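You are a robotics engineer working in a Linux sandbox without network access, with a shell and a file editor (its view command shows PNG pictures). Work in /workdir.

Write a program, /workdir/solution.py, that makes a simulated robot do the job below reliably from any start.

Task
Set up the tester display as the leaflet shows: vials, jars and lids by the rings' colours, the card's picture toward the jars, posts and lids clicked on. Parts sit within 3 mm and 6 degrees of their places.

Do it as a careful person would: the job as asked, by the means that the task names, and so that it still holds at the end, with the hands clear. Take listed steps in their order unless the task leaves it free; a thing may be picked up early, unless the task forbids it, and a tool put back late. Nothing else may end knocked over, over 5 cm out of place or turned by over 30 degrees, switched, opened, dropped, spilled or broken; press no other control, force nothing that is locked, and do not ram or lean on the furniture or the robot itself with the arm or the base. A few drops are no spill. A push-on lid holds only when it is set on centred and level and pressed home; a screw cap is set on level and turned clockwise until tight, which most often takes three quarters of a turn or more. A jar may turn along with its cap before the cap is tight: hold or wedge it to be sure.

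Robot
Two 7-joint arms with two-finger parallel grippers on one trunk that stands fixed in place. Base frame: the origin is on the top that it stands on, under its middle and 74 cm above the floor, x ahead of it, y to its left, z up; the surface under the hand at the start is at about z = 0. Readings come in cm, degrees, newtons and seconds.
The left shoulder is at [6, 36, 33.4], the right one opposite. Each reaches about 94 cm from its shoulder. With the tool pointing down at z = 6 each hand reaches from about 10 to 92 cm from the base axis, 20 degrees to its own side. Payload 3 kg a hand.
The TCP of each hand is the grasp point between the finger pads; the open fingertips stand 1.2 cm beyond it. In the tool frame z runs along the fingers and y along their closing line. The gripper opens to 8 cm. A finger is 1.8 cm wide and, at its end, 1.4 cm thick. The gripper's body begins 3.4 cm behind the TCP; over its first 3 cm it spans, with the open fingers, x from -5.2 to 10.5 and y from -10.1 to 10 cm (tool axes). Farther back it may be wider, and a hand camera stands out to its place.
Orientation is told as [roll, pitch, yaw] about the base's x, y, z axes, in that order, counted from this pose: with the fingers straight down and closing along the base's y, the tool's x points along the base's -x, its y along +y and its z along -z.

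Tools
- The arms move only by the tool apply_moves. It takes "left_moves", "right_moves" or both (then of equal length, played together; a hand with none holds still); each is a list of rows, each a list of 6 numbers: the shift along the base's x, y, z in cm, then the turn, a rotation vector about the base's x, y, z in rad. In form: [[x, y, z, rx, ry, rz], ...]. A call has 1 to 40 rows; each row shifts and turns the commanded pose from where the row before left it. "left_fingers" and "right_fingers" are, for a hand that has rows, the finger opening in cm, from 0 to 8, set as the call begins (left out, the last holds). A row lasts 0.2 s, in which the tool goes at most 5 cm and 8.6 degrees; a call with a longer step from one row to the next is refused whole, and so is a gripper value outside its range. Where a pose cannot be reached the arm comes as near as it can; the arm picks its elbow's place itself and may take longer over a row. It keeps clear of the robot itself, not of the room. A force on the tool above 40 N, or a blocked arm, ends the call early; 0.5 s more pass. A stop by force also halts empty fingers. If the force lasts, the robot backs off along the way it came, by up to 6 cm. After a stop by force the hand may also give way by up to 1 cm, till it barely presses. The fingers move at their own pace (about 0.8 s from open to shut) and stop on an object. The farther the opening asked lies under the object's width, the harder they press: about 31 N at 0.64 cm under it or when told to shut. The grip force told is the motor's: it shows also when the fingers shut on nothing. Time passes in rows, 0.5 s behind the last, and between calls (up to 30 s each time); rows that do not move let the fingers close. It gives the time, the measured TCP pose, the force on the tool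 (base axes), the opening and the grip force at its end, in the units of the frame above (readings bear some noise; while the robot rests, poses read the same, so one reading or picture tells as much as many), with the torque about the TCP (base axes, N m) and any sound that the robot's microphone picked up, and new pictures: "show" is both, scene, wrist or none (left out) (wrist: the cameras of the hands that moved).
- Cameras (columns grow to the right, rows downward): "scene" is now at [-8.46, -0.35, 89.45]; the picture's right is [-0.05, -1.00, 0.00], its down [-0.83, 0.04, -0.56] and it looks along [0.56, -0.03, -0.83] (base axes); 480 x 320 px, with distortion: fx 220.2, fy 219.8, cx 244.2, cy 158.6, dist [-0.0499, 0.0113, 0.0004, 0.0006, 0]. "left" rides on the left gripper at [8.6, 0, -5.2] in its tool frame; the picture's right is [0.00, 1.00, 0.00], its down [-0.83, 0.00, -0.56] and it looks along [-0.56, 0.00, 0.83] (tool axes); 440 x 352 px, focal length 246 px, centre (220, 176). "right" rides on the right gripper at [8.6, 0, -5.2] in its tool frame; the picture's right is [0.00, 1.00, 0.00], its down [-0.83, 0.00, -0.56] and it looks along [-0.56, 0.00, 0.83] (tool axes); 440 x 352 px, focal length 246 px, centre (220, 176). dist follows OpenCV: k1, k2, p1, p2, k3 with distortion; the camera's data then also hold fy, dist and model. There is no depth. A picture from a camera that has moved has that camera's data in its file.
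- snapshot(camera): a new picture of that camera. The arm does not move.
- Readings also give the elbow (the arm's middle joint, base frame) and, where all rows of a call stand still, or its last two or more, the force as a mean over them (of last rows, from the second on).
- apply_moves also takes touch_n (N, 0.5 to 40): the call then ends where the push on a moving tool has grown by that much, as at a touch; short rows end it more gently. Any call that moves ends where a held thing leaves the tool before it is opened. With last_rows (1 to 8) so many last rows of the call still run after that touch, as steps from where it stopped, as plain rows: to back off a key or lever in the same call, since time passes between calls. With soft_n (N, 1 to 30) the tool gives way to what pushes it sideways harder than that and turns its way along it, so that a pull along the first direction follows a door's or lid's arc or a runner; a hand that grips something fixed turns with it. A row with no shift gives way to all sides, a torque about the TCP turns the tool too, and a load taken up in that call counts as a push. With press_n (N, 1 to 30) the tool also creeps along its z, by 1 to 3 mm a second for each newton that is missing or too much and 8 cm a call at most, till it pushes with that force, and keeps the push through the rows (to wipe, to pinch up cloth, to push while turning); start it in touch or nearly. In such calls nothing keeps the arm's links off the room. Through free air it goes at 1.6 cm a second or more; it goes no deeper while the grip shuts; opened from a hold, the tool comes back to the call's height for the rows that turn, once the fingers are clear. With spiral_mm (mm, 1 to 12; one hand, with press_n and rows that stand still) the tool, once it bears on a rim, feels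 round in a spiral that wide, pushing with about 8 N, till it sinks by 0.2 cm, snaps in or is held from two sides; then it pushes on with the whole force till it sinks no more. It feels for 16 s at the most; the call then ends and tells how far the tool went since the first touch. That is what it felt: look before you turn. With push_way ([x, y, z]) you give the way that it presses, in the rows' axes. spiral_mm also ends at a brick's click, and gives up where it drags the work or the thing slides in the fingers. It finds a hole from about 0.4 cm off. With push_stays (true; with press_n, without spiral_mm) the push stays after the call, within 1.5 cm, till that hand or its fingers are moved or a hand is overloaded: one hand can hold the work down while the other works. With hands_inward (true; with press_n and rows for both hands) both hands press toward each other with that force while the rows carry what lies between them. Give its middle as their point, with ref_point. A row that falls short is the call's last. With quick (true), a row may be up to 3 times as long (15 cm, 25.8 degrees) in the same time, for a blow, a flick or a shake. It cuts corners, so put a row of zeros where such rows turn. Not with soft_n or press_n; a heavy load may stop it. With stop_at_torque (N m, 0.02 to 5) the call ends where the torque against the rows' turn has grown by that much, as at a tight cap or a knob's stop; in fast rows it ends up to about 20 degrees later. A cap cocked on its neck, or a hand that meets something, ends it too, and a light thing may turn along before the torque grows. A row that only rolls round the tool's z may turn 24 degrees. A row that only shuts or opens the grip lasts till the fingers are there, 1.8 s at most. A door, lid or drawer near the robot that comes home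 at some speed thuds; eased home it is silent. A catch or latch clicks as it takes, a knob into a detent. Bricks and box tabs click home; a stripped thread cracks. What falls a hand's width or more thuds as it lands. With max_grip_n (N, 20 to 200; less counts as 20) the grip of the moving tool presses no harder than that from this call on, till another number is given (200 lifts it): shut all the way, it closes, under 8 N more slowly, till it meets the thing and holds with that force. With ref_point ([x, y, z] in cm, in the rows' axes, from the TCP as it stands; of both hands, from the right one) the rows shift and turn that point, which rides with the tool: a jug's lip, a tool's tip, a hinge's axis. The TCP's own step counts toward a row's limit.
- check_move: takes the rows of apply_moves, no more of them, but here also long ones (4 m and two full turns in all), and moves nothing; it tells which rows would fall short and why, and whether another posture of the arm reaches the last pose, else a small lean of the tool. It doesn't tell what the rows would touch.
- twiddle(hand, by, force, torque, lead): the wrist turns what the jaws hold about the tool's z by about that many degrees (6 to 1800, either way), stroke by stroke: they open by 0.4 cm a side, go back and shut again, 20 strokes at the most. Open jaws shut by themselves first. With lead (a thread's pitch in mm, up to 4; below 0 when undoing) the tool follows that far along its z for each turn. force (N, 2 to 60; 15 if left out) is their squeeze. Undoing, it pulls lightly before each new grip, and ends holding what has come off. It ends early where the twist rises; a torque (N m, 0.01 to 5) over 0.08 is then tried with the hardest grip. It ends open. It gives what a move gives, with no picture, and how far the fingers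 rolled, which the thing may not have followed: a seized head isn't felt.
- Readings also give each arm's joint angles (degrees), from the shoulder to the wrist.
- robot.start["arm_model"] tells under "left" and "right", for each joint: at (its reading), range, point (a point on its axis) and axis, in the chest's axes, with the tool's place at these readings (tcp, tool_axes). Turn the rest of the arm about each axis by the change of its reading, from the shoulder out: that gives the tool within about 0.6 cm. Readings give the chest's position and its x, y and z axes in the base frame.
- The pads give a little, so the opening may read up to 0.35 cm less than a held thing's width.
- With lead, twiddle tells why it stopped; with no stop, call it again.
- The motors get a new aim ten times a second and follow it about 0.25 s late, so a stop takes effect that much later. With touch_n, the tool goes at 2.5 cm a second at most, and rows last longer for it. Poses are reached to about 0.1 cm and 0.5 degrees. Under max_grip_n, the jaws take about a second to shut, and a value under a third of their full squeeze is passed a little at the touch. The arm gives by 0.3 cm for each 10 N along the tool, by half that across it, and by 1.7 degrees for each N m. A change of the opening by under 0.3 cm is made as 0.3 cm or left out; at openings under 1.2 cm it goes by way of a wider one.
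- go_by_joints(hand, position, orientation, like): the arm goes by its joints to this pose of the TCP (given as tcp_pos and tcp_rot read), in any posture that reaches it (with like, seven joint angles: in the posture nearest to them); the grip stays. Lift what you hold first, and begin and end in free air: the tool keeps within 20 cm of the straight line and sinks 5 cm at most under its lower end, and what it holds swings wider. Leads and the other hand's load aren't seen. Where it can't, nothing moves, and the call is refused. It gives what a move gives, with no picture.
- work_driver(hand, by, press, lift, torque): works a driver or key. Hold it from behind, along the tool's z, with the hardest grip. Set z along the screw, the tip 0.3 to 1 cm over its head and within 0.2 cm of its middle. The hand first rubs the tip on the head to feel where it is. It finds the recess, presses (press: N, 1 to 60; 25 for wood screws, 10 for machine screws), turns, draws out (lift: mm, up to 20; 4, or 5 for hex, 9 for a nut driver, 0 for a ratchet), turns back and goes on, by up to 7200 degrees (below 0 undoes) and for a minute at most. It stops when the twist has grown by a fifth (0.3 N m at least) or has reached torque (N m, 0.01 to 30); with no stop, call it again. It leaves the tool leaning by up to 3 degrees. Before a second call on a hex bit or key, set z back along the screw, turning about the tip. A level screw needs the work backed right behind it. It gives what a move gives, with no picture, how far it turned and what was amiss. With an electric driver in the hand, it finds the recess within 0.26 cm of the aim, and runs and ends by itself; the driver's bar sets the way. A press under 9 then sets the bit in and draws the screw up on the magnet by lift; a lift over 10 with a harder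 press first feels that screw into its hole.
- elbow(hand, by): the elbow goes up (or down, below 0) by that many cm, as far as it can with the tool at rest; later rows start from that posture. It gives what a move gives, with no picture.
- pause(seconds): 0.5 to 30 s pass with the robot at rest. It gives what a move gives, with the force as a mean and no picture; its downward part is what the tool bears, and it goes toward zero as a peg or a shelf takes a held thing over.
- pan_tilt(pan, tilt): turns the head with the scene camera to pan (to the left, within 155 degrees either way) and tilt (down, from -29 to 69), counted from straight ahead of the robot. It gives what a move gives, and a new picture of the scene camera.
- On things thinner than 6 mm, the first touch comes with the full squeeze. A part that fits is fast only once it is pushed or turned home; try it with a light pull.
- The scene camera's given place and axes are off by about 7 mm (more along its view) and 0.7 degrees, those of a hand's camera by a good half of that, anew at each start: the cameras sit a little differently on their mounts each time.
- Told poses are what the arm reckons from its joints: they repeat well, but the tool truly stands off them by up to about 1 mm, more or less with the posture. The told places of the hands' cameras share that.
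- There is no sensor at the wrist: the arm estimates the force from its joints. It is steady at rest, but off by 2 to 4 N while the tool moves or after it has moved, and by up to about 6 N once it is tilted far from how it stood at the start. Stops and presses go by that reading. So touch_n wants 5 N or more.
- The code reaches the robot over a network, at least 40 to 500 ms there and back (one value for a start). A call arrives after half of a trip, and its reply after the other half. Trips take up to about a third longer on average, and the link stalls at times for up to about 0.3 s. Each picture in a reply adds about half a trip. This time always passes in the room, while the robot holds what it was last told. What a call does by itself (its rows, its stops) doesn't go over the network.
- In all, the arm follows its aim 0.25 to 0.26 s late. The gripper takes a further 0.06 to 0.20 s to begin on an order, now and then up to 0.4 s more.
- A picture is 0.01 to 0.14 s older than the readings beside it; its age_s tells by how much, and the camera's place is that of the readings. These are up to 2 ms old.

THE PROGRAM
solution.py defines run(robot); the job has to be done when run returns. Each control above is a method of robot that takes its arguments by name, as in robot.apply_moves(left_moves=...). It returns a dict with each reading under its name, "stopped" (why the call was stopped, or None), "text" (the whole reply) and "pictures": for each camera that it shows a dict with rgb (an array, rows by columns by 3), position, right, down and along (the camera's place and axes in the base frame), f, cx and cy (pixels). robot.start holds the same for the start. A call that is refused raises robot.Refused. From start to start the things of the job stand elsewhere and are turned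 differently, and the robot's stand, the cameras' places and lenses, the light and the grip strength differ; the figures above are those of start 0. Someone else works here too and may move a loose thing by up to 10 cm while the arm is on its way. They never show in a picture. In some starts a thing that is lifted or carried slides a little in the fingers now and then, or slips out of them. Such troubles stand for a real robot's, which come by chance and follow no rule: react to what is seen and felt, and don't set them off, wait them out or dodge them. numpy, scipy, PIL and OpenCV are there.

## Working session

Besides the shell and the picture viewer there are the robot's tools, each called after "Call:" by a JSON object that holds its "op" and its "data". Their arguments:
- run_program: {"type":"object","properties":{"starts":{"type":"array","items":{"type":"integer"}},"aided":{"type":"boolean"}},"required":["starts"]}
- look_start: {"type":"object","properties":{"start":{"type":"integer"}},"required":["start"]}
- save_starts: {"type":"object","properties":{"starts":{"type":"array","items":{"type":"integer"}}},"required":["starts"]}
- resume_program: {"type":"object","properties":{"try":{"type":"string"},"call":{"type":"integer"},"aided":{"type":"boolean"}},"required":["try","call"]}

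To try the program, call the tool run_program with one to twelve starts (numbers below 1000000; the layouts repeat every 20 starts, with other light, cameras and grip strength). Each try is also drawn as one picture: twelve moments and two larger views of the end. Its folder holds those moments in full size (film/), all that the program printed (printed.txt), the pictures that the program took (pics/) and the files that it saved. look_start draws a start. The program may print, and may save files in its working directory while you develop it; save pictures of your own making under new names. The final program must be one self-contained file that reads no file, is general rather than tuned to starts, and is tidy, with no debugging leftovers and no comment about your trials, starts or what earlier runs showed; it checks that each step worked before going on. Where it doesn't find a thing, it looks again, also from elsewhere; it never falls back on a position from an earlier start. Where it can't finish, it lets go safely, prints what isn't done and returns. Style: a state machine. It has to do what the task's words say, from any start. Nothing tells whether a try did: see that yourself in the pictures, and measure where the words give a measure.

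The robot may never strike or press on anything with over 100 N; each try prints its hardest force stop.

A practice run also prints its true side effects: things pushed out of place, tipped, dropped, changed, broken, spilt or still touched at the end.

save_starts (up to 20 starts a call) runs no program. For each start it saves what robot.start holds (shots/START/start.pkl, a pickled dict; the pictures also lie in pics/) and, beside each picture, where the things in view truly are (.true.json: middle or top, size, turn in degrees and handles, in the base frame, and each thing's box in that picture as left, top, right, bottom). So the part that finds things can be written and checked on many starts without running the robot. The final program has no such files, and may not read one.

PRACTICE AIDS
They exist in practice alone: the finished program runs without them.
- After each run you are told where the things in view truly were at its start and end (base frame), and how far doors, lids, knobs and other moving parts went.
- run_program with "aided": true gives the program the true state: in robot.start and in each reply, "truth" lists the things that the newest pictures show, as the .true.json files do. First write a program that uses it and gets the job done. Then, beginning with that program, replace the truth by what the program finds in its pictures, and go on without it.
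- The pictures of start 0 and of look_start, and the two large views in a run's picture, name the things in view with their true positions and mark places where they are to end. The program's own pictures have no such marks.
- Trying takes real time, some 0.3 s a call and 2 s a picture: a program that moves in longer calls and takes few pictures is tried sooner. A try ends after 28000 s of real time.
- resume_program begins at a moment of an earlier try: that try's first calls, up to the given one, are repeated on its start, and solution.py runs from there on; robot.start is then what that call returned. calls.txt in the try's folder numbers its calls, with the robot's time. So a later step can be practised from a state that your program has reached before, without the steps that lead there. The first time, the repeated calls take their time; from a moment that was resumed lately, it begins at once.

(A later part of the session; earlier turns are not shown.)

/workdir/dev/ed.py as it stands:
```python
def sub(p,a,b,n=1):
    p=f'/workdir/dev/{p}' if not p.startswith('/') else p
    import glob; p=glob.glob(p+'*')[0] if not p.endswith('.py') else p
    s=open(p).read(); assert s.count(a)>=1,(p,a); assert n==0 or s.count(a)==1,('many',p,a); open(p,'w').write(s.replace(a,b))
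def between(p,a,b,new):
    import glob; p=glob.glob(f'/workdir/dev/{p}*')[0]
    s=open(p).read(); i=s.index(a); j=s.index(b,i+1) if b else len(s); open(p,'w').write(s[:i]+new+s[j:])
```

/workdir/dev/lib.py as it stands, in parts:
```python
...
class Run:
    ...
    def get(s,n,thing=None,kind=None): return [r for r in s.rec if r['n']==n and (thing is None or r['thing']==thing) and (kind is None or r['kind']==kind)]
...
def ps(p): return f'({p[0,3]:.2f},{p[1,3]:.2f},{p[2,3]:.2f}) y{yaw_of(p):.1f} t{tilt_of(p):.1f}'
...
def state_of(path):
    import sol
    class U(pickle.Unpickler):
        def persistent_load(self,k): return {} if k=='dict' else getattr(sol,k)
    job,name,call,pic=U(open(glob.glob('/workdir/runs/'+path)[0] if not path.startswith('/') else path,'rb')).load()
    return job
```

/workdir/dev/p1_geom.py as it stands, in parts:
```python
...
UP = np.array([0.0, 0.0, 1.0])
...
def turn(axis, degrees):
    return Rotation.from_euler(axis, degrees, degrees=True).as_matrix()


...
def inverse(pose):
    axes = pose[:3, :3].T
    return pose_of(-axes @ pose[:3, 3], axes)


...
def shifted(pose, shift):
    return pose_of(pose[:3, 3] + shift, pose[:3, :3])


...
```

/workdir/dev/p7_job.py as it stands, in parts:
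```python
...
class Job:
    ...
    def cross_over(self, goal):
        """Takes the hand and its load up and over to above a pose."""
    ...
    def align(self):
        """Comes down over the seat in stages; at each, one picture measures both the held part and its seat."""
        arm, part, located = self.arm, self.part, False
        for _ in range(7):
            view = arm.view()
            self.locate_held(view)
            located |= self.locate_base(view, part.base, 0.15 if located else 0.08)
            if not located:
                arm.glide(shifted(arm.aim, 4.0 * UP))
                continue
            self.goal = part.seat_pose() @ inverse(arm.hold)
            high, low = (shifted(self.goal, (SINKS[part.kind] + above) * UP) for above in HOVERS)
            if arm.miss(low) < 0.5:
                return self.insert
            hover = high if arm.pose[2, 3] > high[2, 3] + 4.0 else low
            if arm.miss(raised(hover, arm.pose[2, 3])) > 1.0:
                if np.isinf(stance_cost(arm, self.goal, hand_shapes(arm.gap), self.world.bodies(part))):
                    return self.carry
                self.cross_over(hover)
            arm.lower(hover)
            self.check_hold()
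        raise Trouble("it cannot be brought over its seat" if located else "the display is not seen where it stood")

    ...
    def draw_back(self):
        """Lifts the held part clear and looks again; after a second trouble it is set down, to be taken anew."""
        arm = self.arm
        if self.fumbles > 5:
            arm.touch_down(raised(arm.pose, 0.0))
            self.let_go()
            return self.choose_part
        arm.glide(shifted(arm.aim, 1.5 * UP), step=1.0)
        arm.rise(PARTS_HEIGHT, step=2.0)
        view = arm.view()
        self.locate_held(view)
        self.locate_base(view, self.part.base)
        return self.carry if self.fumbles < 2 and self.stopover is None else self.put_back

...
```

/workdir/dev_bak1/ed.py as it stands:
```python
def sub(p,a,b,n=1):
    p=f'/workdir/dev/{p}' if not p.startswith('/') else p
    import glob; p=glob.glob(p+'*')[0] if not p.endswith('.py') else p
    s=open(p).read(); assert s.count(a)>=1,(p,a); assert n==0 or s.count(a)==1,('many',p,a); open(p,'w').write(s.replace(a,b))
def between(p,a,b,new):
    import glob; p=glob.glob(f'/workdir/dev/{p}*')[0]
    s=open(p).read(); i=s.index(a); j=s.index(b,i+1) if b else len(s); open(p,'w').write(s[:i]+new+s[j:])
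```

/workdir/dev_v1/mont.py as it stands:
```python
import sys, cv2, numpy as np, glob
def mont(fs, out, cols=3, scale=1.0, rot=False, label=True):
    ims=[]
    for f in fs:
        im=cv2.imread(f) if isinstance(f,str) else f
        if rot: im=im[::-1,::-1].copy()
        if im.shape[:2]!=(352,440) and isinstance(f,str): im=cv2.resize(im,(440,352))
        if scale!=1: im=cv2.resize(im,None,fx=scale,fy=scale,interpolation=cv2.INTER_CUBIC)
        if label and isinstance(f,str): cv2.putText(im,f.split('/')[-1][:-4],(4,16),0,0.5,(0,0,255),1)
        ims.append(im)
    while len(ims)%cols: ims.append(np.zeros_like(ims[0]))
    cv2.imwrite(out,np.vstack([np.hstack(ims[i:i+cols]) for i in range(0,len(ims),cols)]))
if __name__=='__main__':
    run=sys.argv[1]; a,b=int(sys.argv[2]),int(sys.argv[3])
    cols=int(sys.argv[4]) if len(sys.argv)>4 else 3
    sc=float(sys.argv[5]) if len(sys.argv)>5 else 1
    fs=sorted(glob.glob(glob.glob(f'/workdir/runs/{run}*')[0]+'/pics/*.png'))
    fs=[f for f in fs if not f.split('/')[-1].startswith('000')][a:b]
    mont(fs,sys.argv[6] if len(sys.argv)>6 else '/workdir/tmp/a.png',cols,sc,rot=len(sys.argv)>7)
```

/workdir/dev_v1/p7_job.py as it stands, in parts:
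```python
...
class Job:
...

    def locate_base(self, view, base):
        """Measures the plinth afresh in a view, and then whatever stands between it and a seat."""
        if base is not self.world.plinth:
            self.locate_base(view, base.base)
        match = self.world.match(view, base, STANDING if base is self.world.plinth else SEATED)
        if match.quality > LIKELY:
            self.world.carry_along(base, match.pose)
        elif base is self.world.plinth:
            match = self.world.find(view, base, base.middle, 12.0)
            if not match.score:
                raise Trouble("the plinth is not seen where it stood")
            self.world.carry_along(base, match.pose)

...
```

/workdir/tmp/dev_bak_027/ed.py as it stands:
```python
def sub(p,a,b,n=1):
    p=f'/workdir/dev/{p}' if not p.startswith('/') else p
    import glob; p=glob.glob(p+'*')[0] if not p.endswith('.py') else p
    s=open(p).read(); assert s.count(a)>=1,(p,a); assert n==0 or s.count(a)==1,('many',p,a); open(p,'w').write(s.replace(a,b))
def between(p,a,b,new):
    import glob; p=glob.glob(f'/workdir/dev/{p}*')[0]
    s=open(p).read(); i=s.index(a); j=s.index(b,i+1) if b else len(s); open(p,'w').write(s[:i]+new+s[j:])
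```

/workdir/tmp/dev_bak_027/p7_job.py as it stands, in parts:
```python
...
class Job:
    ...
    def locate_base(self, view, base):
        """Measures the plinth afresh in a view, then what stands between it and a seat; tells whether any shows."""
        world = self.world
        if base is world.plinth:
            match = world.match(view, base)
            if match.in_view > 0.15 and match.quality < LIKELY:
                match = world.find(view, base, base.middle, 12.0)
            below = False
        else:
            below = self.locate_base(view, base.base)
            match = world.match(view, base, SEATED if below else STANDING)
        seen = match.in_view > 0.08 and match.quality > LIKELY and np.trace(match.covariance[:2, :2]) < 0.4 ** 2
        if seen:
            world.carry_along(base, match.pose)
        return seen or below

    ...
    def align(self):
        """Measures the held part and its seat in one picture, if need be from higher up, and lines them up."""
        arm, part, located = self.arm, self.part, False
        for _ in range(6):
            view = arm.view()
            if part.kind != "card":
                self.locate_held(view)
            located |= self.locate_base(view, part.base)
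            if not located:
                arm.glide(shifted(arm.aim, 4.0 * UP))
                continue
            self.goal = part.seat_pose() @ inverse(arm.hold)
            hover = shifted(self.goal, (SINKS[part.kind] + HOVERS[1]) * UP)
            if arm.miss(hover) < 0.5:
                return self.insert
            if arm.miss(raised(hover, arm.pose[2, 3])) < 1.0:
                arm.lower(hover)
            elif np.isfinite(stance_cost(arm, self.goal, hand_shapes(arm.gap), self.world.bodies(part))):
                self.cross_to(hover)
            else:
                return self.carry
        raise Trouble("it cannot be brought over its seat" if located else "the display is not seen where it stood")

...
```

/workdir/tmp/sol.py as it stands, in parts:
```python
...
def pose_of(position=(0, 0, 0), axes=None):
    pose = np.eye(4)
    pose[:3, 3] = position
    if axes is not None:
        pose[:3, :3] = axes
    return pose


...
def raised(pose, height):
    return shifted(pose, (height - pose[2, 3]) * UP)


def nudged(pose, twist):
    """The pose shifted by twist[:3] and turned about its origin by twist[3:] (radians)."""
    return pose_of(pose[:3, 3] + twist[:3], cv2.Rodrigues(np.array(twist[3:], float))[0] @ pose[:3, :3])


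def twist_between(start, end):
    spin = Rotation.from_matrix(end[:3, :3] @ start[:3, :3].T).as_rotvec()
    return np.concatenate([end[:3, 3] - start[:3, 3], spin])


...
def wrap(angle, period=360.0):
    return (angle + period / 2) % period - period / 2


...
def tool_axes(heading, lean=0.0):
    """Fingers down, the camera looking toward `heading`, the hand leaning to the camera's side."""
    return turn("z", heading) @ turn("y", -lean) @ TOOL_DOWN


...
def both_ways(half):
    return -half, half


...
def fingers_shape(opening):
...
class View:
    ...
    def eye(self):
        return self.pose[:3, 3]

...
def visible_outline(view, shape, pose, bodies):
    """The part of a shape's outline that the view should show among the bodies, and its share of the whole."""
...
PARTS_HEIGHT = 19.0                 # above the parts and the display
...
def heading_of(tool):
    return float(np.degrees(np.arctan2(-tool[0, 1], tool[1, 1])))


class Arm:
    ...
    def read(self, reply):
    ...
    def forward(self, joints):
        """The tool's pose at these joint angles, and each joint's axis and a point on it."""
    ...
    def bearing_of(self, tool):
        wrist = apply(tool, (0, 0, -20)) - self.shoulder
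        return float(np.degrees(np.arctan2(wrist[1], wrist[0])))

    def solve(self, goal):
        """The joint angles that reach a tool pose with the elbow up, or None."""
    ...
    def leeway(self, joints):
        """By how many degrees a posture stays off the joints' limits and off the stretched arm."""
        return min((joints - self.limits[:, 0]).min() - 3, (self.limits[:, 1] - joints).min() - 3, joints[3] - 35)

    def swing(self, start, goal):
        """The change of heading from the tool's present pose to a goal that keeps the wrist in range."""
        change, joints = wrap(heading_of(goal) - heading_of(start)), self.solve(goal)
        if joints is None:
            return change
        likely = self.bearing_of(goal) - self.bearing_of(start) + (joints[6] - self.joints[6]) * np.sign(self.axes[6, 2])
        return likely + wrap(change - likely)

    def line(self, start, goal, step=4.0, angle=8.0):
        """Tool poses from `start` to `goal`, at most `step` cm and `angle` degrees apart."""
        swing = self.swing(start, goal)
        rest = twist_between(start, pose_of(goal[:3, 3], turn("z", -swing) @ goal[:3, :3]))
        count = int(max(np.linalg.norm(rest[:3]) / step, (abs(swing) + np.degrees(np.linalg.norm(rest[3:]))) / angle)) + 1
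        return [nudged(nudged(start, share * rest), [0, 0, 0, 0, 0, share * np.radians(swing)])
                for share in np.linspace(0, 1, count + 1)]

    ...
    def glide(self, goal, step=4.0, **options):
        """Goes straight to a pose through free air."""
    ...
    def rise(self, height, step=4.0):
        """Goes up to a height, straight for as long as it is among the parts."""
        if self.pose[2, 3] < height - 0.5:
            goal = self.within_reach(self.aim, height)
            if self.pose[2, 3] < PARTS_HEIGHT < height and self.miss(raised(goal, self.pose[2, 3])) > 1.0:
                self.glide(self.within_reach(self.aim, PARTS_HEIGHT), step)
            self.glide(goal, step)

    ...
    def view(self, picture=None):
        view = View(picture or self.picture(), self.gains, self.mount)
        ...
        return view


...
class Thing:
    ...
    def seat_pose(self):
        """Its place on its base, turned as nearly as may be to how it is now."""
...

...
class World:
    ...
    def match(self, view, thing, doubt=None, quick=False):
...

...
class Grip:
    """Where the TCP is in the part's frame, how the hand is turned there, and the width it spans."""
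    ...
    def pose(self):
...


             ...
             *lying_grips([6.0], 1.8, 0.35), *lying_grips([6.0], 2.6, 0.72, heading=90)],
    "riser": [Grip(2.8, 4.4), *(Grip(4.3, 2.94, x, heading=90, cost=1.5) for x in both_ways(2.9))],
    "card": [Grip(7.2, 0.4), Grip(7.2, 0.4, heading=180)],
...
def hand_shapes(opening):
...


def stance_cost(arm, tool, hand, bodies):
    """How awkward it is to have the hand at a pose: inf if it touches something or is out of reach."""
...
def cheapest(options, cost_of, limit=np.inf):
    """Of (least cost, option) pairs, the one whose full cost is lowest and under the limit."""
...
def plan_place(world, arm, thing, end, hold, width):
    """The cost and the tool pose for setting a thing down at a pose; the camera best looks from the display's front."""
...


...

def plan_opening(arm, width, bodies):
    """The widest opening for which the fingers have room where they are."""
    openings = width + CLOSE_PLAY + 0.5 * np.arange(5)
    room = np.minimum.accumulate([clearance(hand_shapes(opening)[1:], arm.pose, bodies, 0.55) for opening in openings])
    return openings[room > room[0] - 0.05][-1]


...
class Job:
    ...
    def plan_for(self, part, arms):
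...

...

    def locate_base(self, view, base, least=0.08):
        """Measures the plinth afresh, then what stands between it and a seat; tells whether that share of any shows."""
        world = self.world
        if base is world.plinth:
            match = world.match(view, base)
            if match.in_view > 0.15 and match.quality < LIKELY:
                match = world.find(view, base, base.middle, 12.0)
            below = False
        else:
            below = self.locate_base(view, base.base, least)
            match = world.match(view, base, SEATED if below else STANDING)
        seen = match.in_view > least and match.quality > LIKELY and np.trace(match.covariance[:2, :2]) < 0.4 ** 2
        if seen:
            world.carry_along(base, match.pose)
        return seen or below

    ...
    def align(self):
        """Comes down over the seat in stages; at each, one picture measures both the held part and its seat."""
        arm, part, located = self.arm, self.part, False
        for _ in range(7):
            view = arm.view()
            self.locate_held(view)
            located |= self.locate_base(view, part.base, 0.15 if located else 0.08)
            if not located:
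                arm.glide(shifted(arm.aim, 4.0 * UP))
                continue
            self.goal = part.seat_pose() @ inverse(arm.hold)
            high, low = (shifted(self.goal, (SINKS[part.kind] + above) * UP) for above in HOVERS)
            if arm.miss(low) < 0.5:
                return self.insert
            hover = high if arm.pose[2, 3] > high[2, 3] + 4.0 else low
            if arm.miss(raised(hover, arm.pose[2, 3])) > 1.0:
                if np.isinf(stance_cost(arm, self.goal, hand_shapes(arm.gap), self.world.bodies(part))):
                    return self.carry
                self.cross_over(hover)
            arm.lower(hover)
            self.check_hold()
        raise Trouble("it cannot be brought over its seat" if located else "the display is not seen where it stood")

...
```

```bash
cd /workdir/runs && sed -n '/\[179 /,$p' 029_start52/log.txt | cut -c1-200 | grep -v "END\|^.*match .* \(vial\|jar\|lid\|card\)" | grep -v "apply\|go_by\|pic " | head -50; cd ../dev; python3 - <<'E'
from lib import *
R=Run('029_start52')
ims=[cv2.imread(R.pics[n-1]) for n in (30,33,43,44)]
cv2.imwrite('/workdir/tmp/a.png',np.vstack([np.hstack(ims[:2]),np.hstack(ims[2:])]))
E
```

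```text
[183   409s r 561]   find 43 riser q0.92 v1.00 (50.31,-2.82,2.37) y151.1 t24.3
[183   409s r 561] == approach riser 
[183   409s r 561]   plan riser (50.31,-2.82,2.37) y151.1 t24.3 None 0.7s
[183   409s r 561] == find_stopover riser 
[187   418s r 568]   match 44 riser q0.88 v1.00 (50.31,-2.79,2.38) y151.1 t25.0 d [-0.01  0.03  0.01]
[187   418s r 568]   plan riser (50.31,-2.80,2.37) y151.1 t24.6 None 0.2s
[187   418s r 568]   detour riser 0 spots False 0.0s
[187   418s r 568] !! TROUBLE find_stopover riser no grip is free and in reach
[187   418s r 568] == recover riser 
[189   421s r 570] == choose_part riser 
[189   421s r 571]   plan riser (50.31,-2.80,2.37) y151.1 t24.6 None 0.2s
[189   421s r 571] == size_up riser 
[193   429s r 578]   find 45 riser q0.75 v0.94 (50.32,-2.92,2.41) y151.4 t25.1
[193   429s r 578] == approach riser 
[193   429s r 579]   plan riser (50.32,-2.92,2.41) y151.4 t25.1 None 0.8s
[193   429s r 579] == find_stopover riser 
[197   435s r 584]   match 46 riser q0.89 v1.00 (50.31,-2.93,2.36) y151.4 t25.0 d [-0.02 -0.01 -0.05]
[197   435s r 585]   plan riser (50.32,-2.93,2.40) y151.4 t25.0 None 0.4s
[197   435s r 585]   detour riser 0 spots False 0.0s
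[197   435s r 585] !! TROUBLE find_stopover riser no grip is free and in reach
[197   435s r 585] == recover riser 
[199   438s r 587] == choose_part riser 
[199   438s r 588]   plan riser (50.32,-2.93,2.40) y151.4 t25.0 None 0.7s
[199   438s r 588] == size_up riser 
[203   447s r 595]   find 47 riser q0.90 v1.00 (50.31,-2.84,2.37) y151.1 t24.4
[203   447s r 595] == approach riser 
[203   447s r 595]   plan riser (50.31,-2.84,2.37) y151.1 t24.4 None 0.4s
[203   447s r 595] == find_stopover riser 
[207   453s r 601]   match 48 riser q0.93 v1.00 (50.26,-2.80,2.34) y151.1 t24.9 d [-0.06  0.04 -0.03]
[207   453s r 601]   plan riser (50.30,-2.82,2.37) y151.1 t24.6 None 0.3s
[207   453s r 601]   detour riser 0 spots False 0.0s
[207   453s r 601] !! TROUBLE find_stopover riser no grip is free and in reach
[207   453s r 601] == recover riser 
[209   457s r 603] == choose_part riser 
[209   457s r 603]   plan riser (50.30,-2.82,2.37) y151.1 t24.6 None 0.2s
[209   457s r 603] == size_up riser 
[213   465s r 611]   find 49 riser q0.77 v0.94 (50.34,-2.91,2.43) y151.4 t25.4
[213   465s r 611] == approach riser 
[213   465s r 611]   plan riser (50.34,-2.91,2.43) y151.4 t25.4 None 0.4s
[213   465s r 611] == find_stopover riser 
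[218   475s r 620]   match 50 riser q0.86 v1.00 (50.26,-2.83,2.29) y151.0 t25.1 d [-0.08  0.08 -0.13]
[218   475s r 621]   plan riser (50.32,-2.86,2.36) y151.3 t25.3 None 0.7s
[218   475s r 621]   detour riser 0 spots False 0.0s
[218   475s r 621] !! TROUBLE find_stopover riser no grip is free and in reach
[218   475s r 621] == recover riser 
[220   479s r 623] == choose_part riser 
[220   479s r 623] == finish riser 
```

View /workdir/tmp/a.png

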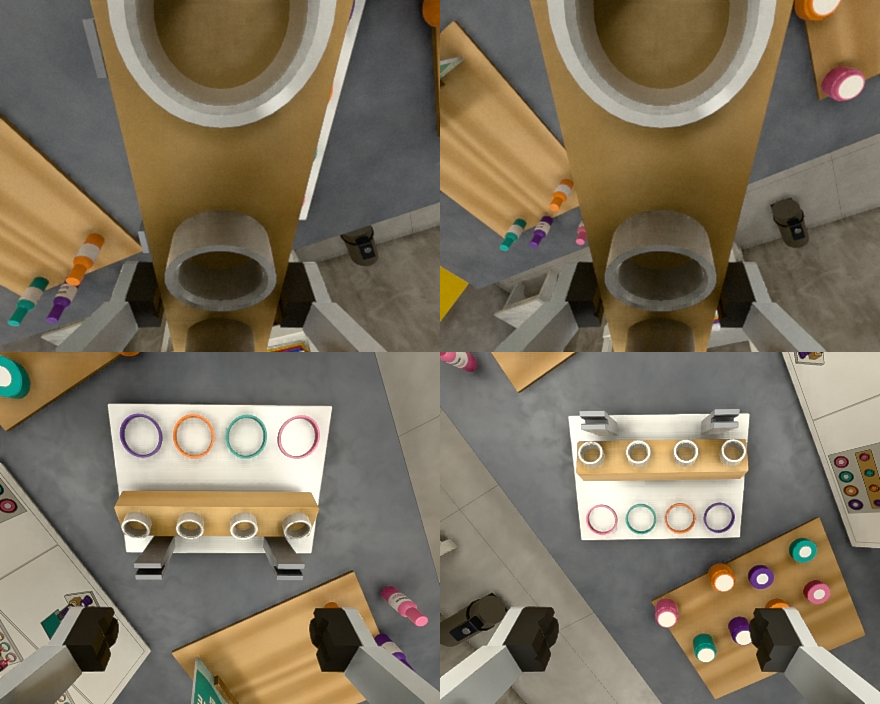

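```bash
cd /workdir/dev && sed -n 1,40p p1_geom.py && python3 - <<'E'
from ed import *
sub('p6','''def plan_opening(arm, width, bodies):''','''def plan_peek(world, arm, view, tried):
    """A tool pose near the first one tried from which the camera should see the plinth past the held part; or None."""
    plinth, hand, bodies = world.plinth, hand_shapes(arm.gap), world.bodies(world.plinth, arm.held)

    def cost_of(tool):
        ahead = copy(view)
        ahead.pose = tool @ inverse(arm.pose) @ view.pose
        in_hand = [(fingers_shape(arm.gap), tool), (arm.held.shape, tool @ arm.hold)]
        in_view = visible_outline(ahead, plinth.shape, plinth.pose, in_hand + bodies)[1]
        return stance_cost(arm, tool, hand, bodies) + 10 * max(0.0, 0.5 - in_view)

    tools = [shifted(tried[0], turn("z", heading_of(tried[0])) @ step) for step in product((0, -9, 9), (0, -9, 9), (0, 8))]
    return cheapest([(np.linalg.norm(tool[:3, 3] - arm.pose[:3, 3]) / 20, tool) for tool in tools
                     if all(np.linalg.norm(tool[:3, 3] - old[:3, 3]) > 4 for old in tried)], cost_of)[1]


def plan_opening(arm, width, bodies):''')
sub('p7','''        arm, part, located = self.arm, self.part, False
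''','''        arm, part, located, tried = self.arm, self.part, False, []
''')
sub('p7','''                arm.glide(shifted(arm.aim, 4.0 * UP))
                continue
''','''                tried.append(arm.pose)
                peek = plan_peek(self.world, arm, view, tried)
                if peek is None:
                    break
                self.cross_over(peek)
                continue
''')
sub('p7','''        arm.glide(shifted(arm.aim, 1.5 * UP), step=1.0)
        arm.rise(PARTS_HEIGHT, step=2.0)
''','''        arm.rise(min(arm.pose[2, 3] + 1.5, PARTS_HEIGHT), step=1.0)
        arm.rise(PARTS_HEIGHT, step=2.0)
''')
sub('p6','''    "riser": [Grip(2.8, 4.4), *(Grip(4.3, 2.94, x, heading=90, cost=1.5) for x in both_ways(2.9))],''','''    "riser": [Grip(2.8, 4.4), *(Grip(4.3, 2.94, x, heading=90, cost=1.5) for x in both_ways(2.9)),
              *(Grip(4.45, 2.94, x, heading=90, lean=lean, cost=4.0) for x in both_ways(2.9) for lean in both_ways(20))],''')
E
```

```text
"""Sets up the tester display in the leaflet's order: posts, riser, card, vials, jars, lids.

Lengths are in cm and angles in degrees. A pose is a 4 x 4 matrix in the base frame. A part's
own frame has its origin in the middle of its underside, z up and x along its length.
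"""
from dataclasses import dataclass
from functools import cache, cached_property

import cv2
import numpy as np
from scipy.optimize import least_squares, linear_sum_assignment
from scipy.spatial.transform import Rotation

# ------------------------------------------------------------------------------------ poses

UP = np.array([0.0, 0.0, 1.0])
TOOL_DOWN = np.diag([-1.0, 1.0, -1.0])


def turn(axis, degrees):
    return Rotation.from_euler(axis, degrees, degrees=True).as_matrix()


def pose_of(position=(0, 0, 0), axes=None):
    pose = np.eye(4)
    pose[:3, 3] = position
    if axes is not None:
        pose[:3, :3] = axes
    return pose


def upright(x, y, z, yaw=0.0):
    return pose_of((x, y, z), turn("z", yaw))


def inverse(pose):
    axes = pose[:3, :3].T
    return pose_of(-axes @ pose[:3, 3], axes)
```

```bash
cd /workdir/dev && python3 - <<'E'
from ed import *
sub('p1','from dataclasses import dataclass\nfrom functools import cache, cached_property\n','from copy import copy\nfrom dataclasses import dataclass\nfrom functools import cache, cached_property\nfrom itertools import product\n')
sub('p7','''        arm.rise(min(arm.pose[2, 3] + 1.5, PARTS_HEIGHT), step=1.0)
        arm.rise(PARTS_HEIGHT, step=2.0)
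''','''        arm.rise(PARTS_HEIGHT, step=1.0)
''')
sub('p7','''    def locate_base(self, view, base, least=0.08):
        """Measures the plinth afresh, then what stands between it and a seat; tells whether that share of any shows."""''','''    def locate_base(self, view, base):
        """Measures the plinth afresh in a view, then what stands between it and a seat; tells whether any shows."""''')
sub('p7','below = self.locate_base(view, base.base, least)','below = self.locate_base(view, base.base)')
sub('p7','seen = match.in_view > least and','seen = match.in_view > 0.15 and')
sub('p7','located |= self.locate_base(view, part.base, 0.15 if located else 0.08)','located |= self.locate_base(view, part.base)')
E
ls ../runs/029_start52/state*; cat > e10.py <<'E'
from lib import *
import sol
for name,st,n in [('029_start52','state_0141.pkl',30)]:
    job=state_of(f'{name}/{st}'); R=Run(name); r=R.get(n,'plinth')[0]
    arm=job.arm; arm.pose=r['tool']; arm.held.pose=arm.pose@arm.hold; v=R.view(r)
    tried=[arm.pose]
    for k in range(4):
        t=time.time(); p=plan_peek(job.world,arm,v,tried); print(ps(p),time.time()-t); tried.append(p)
job=state_of('029_start52/state_0189.pkl')
p=job.plan_for(job.part,job.arms); print(p and (p.grip,p.cost,p.pick,p.place))
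E
python3 e10.py; sed -n '/== carry orange vial/,/orange vial: set\|== release/p' ../runs/029_start60/log.txt | cut -c1-220 | head -50
```

```text
../runs/029_start52/state_0037.pkl
../runs/029_start52/state_0061.pkl
../runs/029_start52/state_0088.pkl
../runs/029_start52/state_0112.pkl
../runs/029_start52/state_0141.pkl
../runs/029_start52/state_0156.pkl
../runs/029_start52/state_0159.pkl
../runs/029_start52/state_0162.pkl
../runs/029_start52/state_0165.pkl
../runs/029_start52/state_0168.pkl
../runs/029_start52/state_0178.pkl
../runs/029_start52/state_0187.pkl
../runs/029_start52/state_0189.pkl
../runs/029_start52/state_0197.pkl
../runs/029_start52/state_0199.pkl
../runs/029_start52/state_0207.pkl
../runs/029_start52/state_0209.pkl
../runs/029_start52/state_0218.pkl
../runs/029_start52/state_0220.pkl
(46.68,-10.22,18.02) y151.5 t179.9 0.053504228591918945
(46.68,-10.22,26.02) y151.5 t179.9 0.1223917007446289
(38.77,-5.92,18.02) y151.5 t179.9 0.18779659271240234
(38.77,-5.92,26.02) y151.5 t179.9 0.25704407691955566
(Grip(z=4.45, width=2.94, x=2.9, heading=90, lean=20, aside=0.0, cost=4.0), np.float64(5.944153580396565), array([[ 0.48,  0.88,  0.04, 46.88],
       [ 0.87, -0.48,  0.07, -3.03],
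       [ 0.08, -0.  , -1.  ,  6.42],
       [ 0.  ,  0.  ,  0.  ,  1.  ]]), array([[ 0.45,  0.88, -0.16, 48.45],
       [ 0.82, -0.48, -0.3 , -0.9 ],
       [-0.34,  0.  , -0.94,  5.85],
       [ 0.  ,  0.  ,  0.  ,  1.  ]]))
[174   319s r 398] == carry orange vial 
[175   321s r 400]     apply r 6  [68.29, -22.03, 19.88] [0.0, 37.3, 6.4] F [2.3, -1.7, -0.8] g 2.07 J [11, 53, 1, 55, 3, 109, 5] ez 45.69  
[176   330s r 410]     apply r 40  [60.33, -10.01, 19.88] [0.1, -25.2, -99.5] F [1.8, -0.7, -1.4] g 2.07 J [-2, 33, 39, 98, -39, 79, -209] ez 56.31  
[177   331s r 413]     apply r 19  [59.7, -9.14, 19.92] [0.2, -30.3, -78.8] F [2.1, -1.0, -0.6] g 2.07 J [-25, 72, 88, 100, -87, 112, -209] ez 42.82  
[177   331s r 413]       TEXT , 111.5, -208.8] | right_elbow: [36.79, -41.19, 42.82] | right hand out of reach, approached as far as the arm can: row 4 (row 4: joint 7 at its end (1 is at the shoulder); short by 0.3 cm a
[178   332s r 414]     apply r 16  [59.7, -9.12, 19.9] [0.2, -30.3, -78.8] F [2.0, -0.8, -0.4] g 2.07 J [-25, 72, 88, 100, -87, 111, -209] ez 42.82  
[178   332s r 414]       TEXT 5, -87.0, 111.4, -208.9] | right_elbow: [36.79, -41.19, 42.82] | right hand out of reach, approached as far as the arm can: row 1 (row 1: joint 7 at its end (1 is at the shoulder); short by 
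[178   332s r 414] !! TROUBLE carry orange vial the right hand does not reach its goal
[178   332s r 414] == recover orange vial h11.85 off [ 2.09 -3.63]
[179   333s r 414]     apply r 1  [59.69, -9.12, 19.89] [0.2, -30.3, -78.8] F [2.0, -0.8, -0.3] g 2.07 J [-25, 72, 88, 100, -87, 111, -209] ez 42.82  
[179   333s r 414] == draw_back orange vial 
[180   334s r 416]     apply r 2  [59.76, -9.19, 20.75] [0.2, -30.3, -79.3] F [2.2, 0.3, -1.0] g 2.07 J [-25, 73, 90, 100, -88, 114, -209] ez 42.4  
[180   334s r 416]       TEXT .0, -87.9, 113.6, -208.8] | right_elbow: [37.02, -41.29, 42.4] | right hand out of reach, approached as far as the arm can: row 2 (row 2: joint 7 at its end (1 is at the shoulder); short by 
[181   335s r 417]     apply r 1  [59.72, -9.31, 21.36] [0.4, -30.2, -79.7] F [2.0, 1.3, 0.4] g 2.07 J [-25, 71, 89, 100, -86, 112, -209] ez 43.49  
[182   335s r 418]     pic 42 right
[182   335s r 418]   held orange vial q0.81 v0.89 meas [ 0.11  0.08  0.11 -0.03 -0.19  0.04] sd [0.1  0.07 0.09 0.81 0.69 0.73] used [ 0.07  0.03  0.11  0.02 -0.17 -0.03]
[182   335s r 418]   match 42 plinth q1.00 v0.13 (55.22,-2.03,-0.04) y-69.8 t0.1 d [ 0.14  0.1  -0.02]
[182   335s r 418]   match 42 riser q0.85 v0.17 (56.59,-1.63,1.36) y-69.6 t0.4 d [ 0.05 -0.09  0.  ]
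[182   335s r 418] == carry orange vial 
[182   335s r 418] == put_back orange vial 
[183   337s r 420]     apply r 1  [59.57, -9.11, 21.32] [0.5, -30.1, -79.3] F [3.0, -0.7, 0.4] g 2.07 J [-25, 77, 93, 100, -91, 117, -209] ez 41.0  
[184   345s r 430]     apply r 40  [67.7, -21.12, 21.39] [0.3, 32.8, 26.0] F [-0.5, 2.0, -1.8] g 2.07 J [-20, 70, 74, 62, -57, 118, 14] ez 42.29  
[185   346s r 432]     apply r 3  [68.23, -21.97, 21.38] [0.1, 37.7, 6.6] F [2.2, -0.6, -0.5] g 2.07 J [-17, 74, 74, 49, -50, 123, 28] ez 40.11  
[186   353s r 439]     apply r 31 {'touch_n': 15} [68.31, -22.07, 6.13] [-0.1, 37.2, 6.5] F [1.6, 0.0, -1.2] g 2.07 J [-18, 83, 67, 53, -54, 110, 26] ez 33.97  
[187   358s r 445]     apply r 23 {'touch_n': 7.0} [68.29, -22.07, 1.57] [-0.1, 37.2, 6.5] F [0.3, 0.5, 0.2] g 2.07 J [-16, 86, 63, 50, -54, 107, 24] ez 31.69 STOP stopped in row 22 (right hand): the force on the tool ch
[188   359s r 446]     apply r 1 {'right_fingers': 4.300000000000001} [68.28, -22.07, 1.56] [-0.1, 37.2, 6.5] F [0.5, 0.6, -0.5] g 4.28 J [-16, 86, 63, 50, -54, 107, 24] ez 31.69  
[189   361s r 447]     apply r 4  [68.25, -22.14, 9.08] [-0.1, 37.2, 6.5] F [1.2, 0.1, -0.4] g 4.28 J [-18, 79, 65, 55, -50, 110, 26] ez 36.01  
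[189   361s r 447] == choose_part orange vial 
[189   361s r 447]   plan pink vial (67.70,-27.76,0.04) y-3.6 t0.6 ('right', (3.6, 2.2, 0.0, 0.0, 10, 0.0, 0.0), -19, 26, np.float64(1.0)) 0.1s
[189   361s r 447]   plan teal vial (58.19,-44.58,0.60) y-7.0 t0.6 ('right', (3.6, 2.2, 0.0, 0.0, 10, 0.0, 0.0), -22, 23, np.float64(0.82)) 0.0s
[189   361s r 449]   plan orange vial (64.39,-22.52,1.16) y-173.6 t92.2 ('right', (4.0, 2.2, 0, 0, 55, 0.55, 1.5999999999999999), 6, 21, np.float64(5.74)) 2.4s
[189   361s r 449]   plan purple vial (67.15,-34.32,-0.08) y-2.8 t0.2 ('right', (3.6, 2.2, 0.0, 0.0, 10, 0.0, 0.0), -48, 12, np.float64(1.16)) 0.2s
[189   361s r 449] == approach orange vial 
[189   361s r 453]   plan orange vial (64.39,-22.52,1.16) y-173.6 t92.2 ('right', (4.0, 2.2, 0, 0, 55, 0.55, 1.5999999999999999), 6, 21, np.float64(5.74)) 3.2s
[190   367s r 457]     apply r 3  [68.23, -22.05, 18.96] [0.0, 37.1, 6.5] F [2.7, -1.0, -0.4] g 4.28 J [-18, 72, 69, 53, -47, 118, 27] ez 40.1  
[191   369s r 458]     apply r 4  [66.6, -22.52, 34.04] [0.0, 37.1, 6.5] F [2.3, -0.2, -2.6] g 4.28 J [-13, 63, 71, 41, -43, 133, 26] ez 45.32  
[192   371s r 460]     go_by r 0  [66.67, -22.41, 33.91] [0.1, 37.4, 6.7] F [1.6, 0.3, -0.1] g 4.28 J [11, 48, 1, 42, 3, 126, 6] ez 48.1  
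[193   373s r 462]     apply r 6 {'right_fingers': 8.0} [68.42, -22.09, 12.26] [0.0, 37.4, 6.7] F [2.2, -0.2, 0.8] g 7.98 J [11, 58, 1, 57, 2, 102, 5] ez 43.0  
[194   373s r 462]     pic 43 right
[194   373s r 463]   match 43 orange vial q0.86 v1.00 (64.25,-22.52,1.13) y-173.8 t92.7 d [-0.14 -0.   -0.03]
[194   373s r 464]   plan orange vial (64.25,-22.52,1.14) y-173.6 t92.7 None 1.2s
[194   373s r 464] !! TROUBLE approach orange vial no grip is free and in reach
[194   373s r 464] == recover orange vial 
[195   375s r 465]     apply r 1 {'right_fingers': 8.0} [68.4, -22.12, 12.21] [0.0, 37.4, 6.7] F [1.8, -0.8, 0.1] g 7.98 J [11, 58, 1, 57, 2, 102, 5] ez 43.0  
[196   377s r 466]     apply r 4  [68.39, -22.11, 18.94] [0.0, 37.4, 6.6] F [1.2, -1.7, -0.2] g 7.98 J [11, 54, 1, 55, 2, 108, 5] ez 45.3  
[197   379s r 468]     apply r 8  [66.64, -22.48, 33.98] [0.0, 37.3, 6.7] F [2.3, -1.1, -1.7] g 7.98 J [10, 48, 2, 43, 3, 126, 6] ez 48.3  
[197   379s r 468] == choose_part orange vial 
[197   379s r 468]   plan pink vial (67.70,-27.77,0.02) y-3.7 t0.6 ('right', (3.6, 2.2, 0.0, 0.0, 10, 0.0, 0.0), -19, 26, np.float64(1.0)) 0.1s
[197   379s r 468]   plan teal vial (58.19,-44.58,0.60) y-7.0 t0.6 ('right', (3.6, 2.2, 0.0, 0.0, 10, 0.0, 0.0), -22, 23, np.float64(0.82)) 0.0s
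[197   379s r 470]   plan orange vial (64.25,-22.52,1.14) y-173.6 t92.7 None 2.6s
```

```bash
cd /workdir/dev && ls ../runs/029_start60/state* | head -20; cat > e11.py <<'E'
from lib import *
job=state_of('029_start60/state_0178.pkl'); arm=job.arm; p=job.plan
print(arm.limits.T, arm.axes[6])
print('pick',heading_of(p.pick),arm.solve(p.pick)); print('place',heading_of(p.place),arm.solve(p.place), p.grip)
part=job.part
place=plan_place(job.world,arm,part,part.seat_pose(),arm.hold,p.grip.width)[1]
print('place2',heading_of(place),arm.solve(raised(place,19.9)))
start=raised(p.pick,19.9); arm.joints=arm.solve(start)
for pl in (p.place,place):
    g=raised(pl,19.9); print('swing',arm.swing(start,g), arm.bearing_of(start),arm.bearing_of(g))
    arm.swing,old=(lambda a,b: wrap(heading_of(b)-heading_of(a))),arm.swing
    for q in arm.line(start,g,4,15): print(q[:3,3],round(heading_of(q)),q[:3,2],arm.solve(q))
    arm.swing=old
E
python3 e11.py; sed -n '/== approach orange vial/,/== carry orange vial/p' ../runs/029_start60/log.txt | cut -c1-220 | head -24 | grep "plan\|apply"
```

```text
../runs/029_start60/state_0036.pkl
../runs/029_start60/state_0060.pkl
../runs/029_start60/state_0086.pkl
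../runs/029_start60/state_0112.pkl
../runs/029_start60/state_0136.pkl
../runs/029_start60/state_0164.pkl
../runs/029_start60/state_0178.pkl
../runs/029_start60/state_0189.pkl
../runs/029_start60/state_0194.pkl
../runs/029_start60/state_0197.pkl
../runs/029_start60/state_0216.pkl
../runs/029_start60/state_0238.pkl
../runs/029_start60/state_0262.pkl
../runs/029_start60/state_0282.pkl
../runs/029_start60/state_0306.pkl
../runs/029_start60/state_0328.pkl
../runs/029_start60/state_0350.pkl
../runs/029_start60/state_0372.pkl
../runs/029_start60/state_0395.pkl
../runs/029_start60/state_0420.pkl
[[-164.  -99. -164.    6. -164.  -33. -209.]
 [ 164.   99.  164.  174.  164.  179.  119.]] [ 0.  0. -1.]
pick 6.477489879928798 [11.57 68.76  0.   53.85  3.06 94.23  4.3 ]
place 21.084625499063545 [  32.32   28.64    0.    123.33 -160.28   27.8  -191.  ] Grip(z=4.0, width=2.2, x=0, heading=0, lean=55, aside=0.55, cost=1.5999999999999999)
[164   296s r 376]   plan orange vial (64.32,-22.56,1.23) y-155.3 t91.0 ('right', (4.0, 2.2, 0, 0, 55, 0.55, 1.5999999999999999), 7, 22, np.float64(5.51)) 3.5s
[165   303s r 381]     apply l 2  [60.93, 0.02, 33.99] [0.0, 10.0, 20.3] F [-1.0, 1.4, -0.9] g 8.01 J [31, 23, 0, 84, 8, 79, 49] ez 59.2  
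[168   311s r 387]     apply r 6 {'right_fingers': 8.0} [68.26, -22.08, 12.31] [0.1, 36.2, 6.9] F [2.8, 0.7, -1.9] g 7.98 J [12, 56, 0, 61, 3, 99, 4] ez 44.1  
[169   311s r 390]   plan orange vial (64.38,-22.52,1.17) y-163.6 t92.0 ('right', (4.0, 2.2, 0, 0, 55, 0.55, 1.5999999999999999), 6, 21, np.float64(5.59)) 2.0s
[170   314s r 393]     apply r 6 {'right_fingers': 3.5} [68.33, -22.06, 4.43] [-0.3, 36.8, 6.1] F [2.3, -1.3, -1.3] g 3.56 J [12, 65, 0, 57, 3, 95, 5] ez 39.28  
[172   317s r 395]     apply r 6 {'touch_n': 9} [68.39, -22.08, 1.59] [0.0, 37.3, 6.4] F [2.0, 0.3, -0.1] g 3.56 J [11, 69, 0, 53, 3, 95, 4] ez 36.8  
[173   318s r 396]     apply r 1 {'right_fingers': 0.0} [68.38, -22.07, 1.59] [0.0, 37.3, 6.4] F [2.0, 0.4, -0.1] g 2.07 J [11, 69, 0, 53, 3, 95, 4] ez 36.8  
[174   319s r 398]     apply r 4  [68.3, -22.09, 4.61] [0.0, 37.3, 6.4] F [1.1, 0.4, -0.9] g 2.07 J [11, 65, 0, 56, 3, 96, 4] ez 39.1  
[189   361s r 453]   plan orange vial (64.39,-22.52,1.16) y-173.6 t92.2 ('right', (4.0, 2.2, 0, 0, 55, 0.55, 1.5999999999999999), 6, 21, np.float64(5.74)) 3.2s
[190   367s r 457]     apply r 3  [68.23, -22.05, 18.96] [0.0, 37.1, 6.5] F [2.7, -1.0, -0.4] g 4.28 J [-18, 72, 69, 53, -47, 118, 27] ez 40.1  
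[191   369s r 458]     apply r 4  [66.6, -22.52, 34.04] [0.0, 37.1, 6.5] F [2.3, -0.2, -2.6] g 4.28 J [-13, 63, 71, 41, -43, 133, 26] ez 45.32  
[193   373s r 462]     apply r 6 {'right_fingers': 8.0} [68.42, -22.09, 12.26] [0.0, 37.4, 6.7] F [2.2, -0.2, 0.8] g 7.98 J [11, 58, 1, 57, 2, 102, 5] ez 43.0  Traceback (most recent call last):
  File "/workdir/dev/e11.py", line 7, in <module>
    print('place2',heading_of(place),arm.solve(raised(place,19.9)))
                   ~~~~~~~~~~^^^^^^^
  File "/workdir/tmp/sol.py", line 735, in heading_of
    return float(np.degrees(np.arctan2(-tool[0, 1], tool[1, 1])))
                                        ~~~~^^^^^^
TypeError: 'NoneType' object is not subscriptable
```

```bash
cd /workdir/dev && python3 - <<'E'
import re,glob,numpy as np
for f in sorted(glob.glob('/workdir/runs/02[0-9]*/log.txt')):
    J=np.array([eval(m) for m in re.findall(r' J (\[[^\]]*\])',open(f).read())])
    if len(J) and (np.abs(J[:,4]).max()>85 or J[:,5].min()<0 or np.abs(J[:,2]).max()>50): print(f[14:26],J.min(0),J.max(0))
E
```

```text
020_start38/ [ -34  -36   -8   59  -33   10 -185] [ 67  49  33 164  95 110 100]
021_start38/ [ -34  -22   -5   57  -33   10 -174] [ 72  49  21 146  94  92 100]
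021_start58/ [ -34  -22  -18   86  -32   10 -175] [ 83  50  24 150  98  90 102]
023_start78/ [ -34  -27  -35   57  -32   -1 -184] [ 90  62  33 154  93  91 100]
024_start38/ [ -35  -41   -5   56  -16    7 -163] [ 67  43  56 156  90  88  76]
025_start26/ [ -34  -34  -17   41  -35   10 -197] [ 70  70  29 163 110 136  94]
025_start27/ [ -34  -37   -9   68  -30    8 -191] [ 66  50  22 165  86  88  95]
025_start28/ [ -34  -38  -19   42 -122    6 -197] [ 81  74  56 167 114 132  98]
025_start30/ [ -34  -32  -36   37 -154    1 -204] [ 64  77  17 154 120 112  98]
026_start21/ [ -34  -33   -4   36  -44    7 -188] [ 64  70  51 153  87  91  93]
026_start27/ [ -34  -35  -11   38 -137    2 -190] [ 65  71  49 163  48  90  92]
027_start40/ [ -34  -36  -41   36 -144   -2 -203] [ 68  70  25 165  28 128  91]
027_start47/ [ -34  -22  -20   38 -129    8 -190] [ 64  71  22 151  15  92  92]
027_start48/ [ -34  -41  -11   36  -28    6 -186] [ 80  74  52 156  22 135 100]
027_start57/ [ -38  -39  -26   40  -33  -15 -180] [ 65  69  82 158  63  95 110]
028_start42/ [ -34  -38  -32   56 -136   -1 -178] [ 84  62  24 165  26  99 101]
028_start47/ [ -34  -33  -21   37  -37   -1 -190] [ 68  70  22 163  33  91 115]
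028_start49/ [ -34  -37  -25   38  -34   10 -182] [ 62  68  56 166  47 117  97]
029_start53/ [ -47  -34  -15   30  -61   11 -188] [ 69  71  86 153  81  98  91]
029_start54/ [ -34  -30  -15   37  -28    6 -188] [ 66  71  18 159 107  91  91]
029_start60/ [ -34  -39  -40   37  -91   -1 -209] [ 70  86  93 160 149 133 105]
029_start62/ [ -34  -38  -41   60  -57   -2 -177] [ 88  61  24 165  26 106 101]
029_start98/ [ -34  -35  -15   57  -32   -2 -185] [ 82  62  35 154  98  90 100]
```

```bash
cd /workdir/dev && cat > e12.py <<'E'
from lib import *
job=state_of('029_start60/state_0178.pkl'); arm=job.arm
j=np.array([0,20,0,100,0,0,0.]); t,a,p=arm.forward(j); print(a[4:],p[4:],t[:3,3])
rng=np.random.default_rng(0); J=[]
for _ in range(3000):
    g=pose_of((rng.uniform(25,75),rng.uniform(-50,20),rng.uniform(3,20)),tool_axes(rng.uniform(-180,180),rng.choice([0,8,10,-38,48,-70,55])))
    s=arm.solve(g); J.append(s if s is not None else np.full(7,np.nan))
J=np.array(J); ok=~np.isnan(J[:,0]); print(ok.mean(), (np.abs(J[:,4])>90).mean(), (np.abs(J[:,4])>120).mean(), ((np.abs(J[:,4])>90)&(J[:,5]<15)).mean(), (J[:,5]<0).mean(),(J[:,5]<-15).mean())
E
python3 e12.py
```

```text
[[ 0.87 -0.   -0.5 ]
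 [ 0.    1.    0.  ]
 [ 0.87  0.   -0.5 ]] [[ 61.94 -36.    48.21]
 [ 61.94 -36.    48.21]
 [ 75.61 -36.    50.48]] [ 84.27 -36.    45.48]
0.7443333333333333 0.09733333333333333 0.04733333333333333 0.008333333333333333 0.005666666666666667 0.0033333333333333335
```

```bash
cd /workdir/dev && cat > e13.py <<'E'
from lib import *
from multiprocessing import Pool
job=state_of('029_start60/state_0178.pkl'); arm=job.arm
def follow(start,goal,swing,joints):
    rest=twist_between(start,pose_of(goal[:3,3],turn("z",-swing)@goal[:3,:3]))
    n=int(max(np.linalg.norm(rest[:3])/4,(abs(swing)+np.degrees(np.linalg.norm(rest[3:])))/8))+1
    joints=joints.copy(); worst=99; w=np.array([1,1,.5,1,1,1,1])
    for s in np.linspace(0,1,n+1)[1:]:
        g=nudged(nudged(start,s*rest),[0,0,0,0,0,s*np.radians(swing)])
        for _ in range(8):
            tool,axes,points=arm.forward(joints); e=twist_between(tool,g)*[1,1,1,30,30,30]
            if np.abs(e).max()<.1: break
            J=np.hstack([np.cross(axes,tool[:3,3]-points),30*axes]).T*w
            joints+=np.degrees(w*np.linalg.solve(J.T@J+np.eye(7),J.T@e))
        worst=min(worst,(joints-arm.limits[:,0]).min(),(arm.limits[:,1]-joints).min(), 99 if np.abs(e).max()<.5 else -5)
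    return worst
def one(seed):
    rng=np.random.default_rng(seed)
    lean=rng.choice([48,-70,43,-76,55,10,-38,0])
    while True:
        a=pose_of((rng.uniform(40,72),rng.uniform(-50,-15),20),tool_axes(rng.uniform(-180,180),lean-np.sign(lean)*90*(abs(lean)>40)))
        b=pose_of((rng.uniform(42,66),rng.uniform(-14,14),20),tool_axes(rng.uniform(-180,180),lean))
        ja,jb=arm.solve(a),arm.solve(b)
        if ja is not None and jb is not None and min(arm.leeway(ja),arm.leeway(jb))>8: break
    ch=wrap(heading_of(b)-heading_of(a)); sg=np.sign(arm.axes[6,2]); db=arm.bearing_of(b)-arm.bearing_of(a)
    W=lambda j:j[6]+j[4]*np.cos(np.radians(j[5]))
    res={s:follow(a,b,s,ja) for s in (ch,ch-360*np.sign(ch),ch+360*np.sign(ch))}
    def pick(l):
        s=l+wrap(ch-l); return next((v for k,v in res.items() if abs(k-s)<1),-99)
    return lean,max(abs(ja[4]),abs(jb[4])),pick(db+(jb[6]-ja[6])*sg),pick(db+(W(jb)-W(ja))*sg),max(res.values()),min(ja[5],jb[5])
with Pool(4) as p: r=np.array(p.map(one,range(1600)))
for name,m in (('all',r[:,1]<999),('J5<120',r[:,1]<120),('J5<100',r[:,1]<100),('J5>120',r[:,1]>120),('steep<120',(r[:,1]<120)&(abs(r[:,0])>40)),('mild',(abs(r[:,0])<40))):
    print(name,m.sum(),'fail old',(r[m,2]<0).mean().round(3),'W',(r[m,3]<0).mean().round(3),'best',(r[m,4]<0).mean().round(3))
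E
python3 e13.py
```

```text
all 1600 fail old 0.016 W 0.014 best 0.014
J5<120 1468 fail old 0.008 W 0.007 best 0.007
J5<100 1330 fail old 0.005 W 0.005 best 0.005
J5>120 132 fail old 0.098 W 0.083 best 0.083
steep<120 847 fail old 0.013 W 0.012 best 0.012
mild 622 fail old 0.002 W 0.002 best 0.002
```

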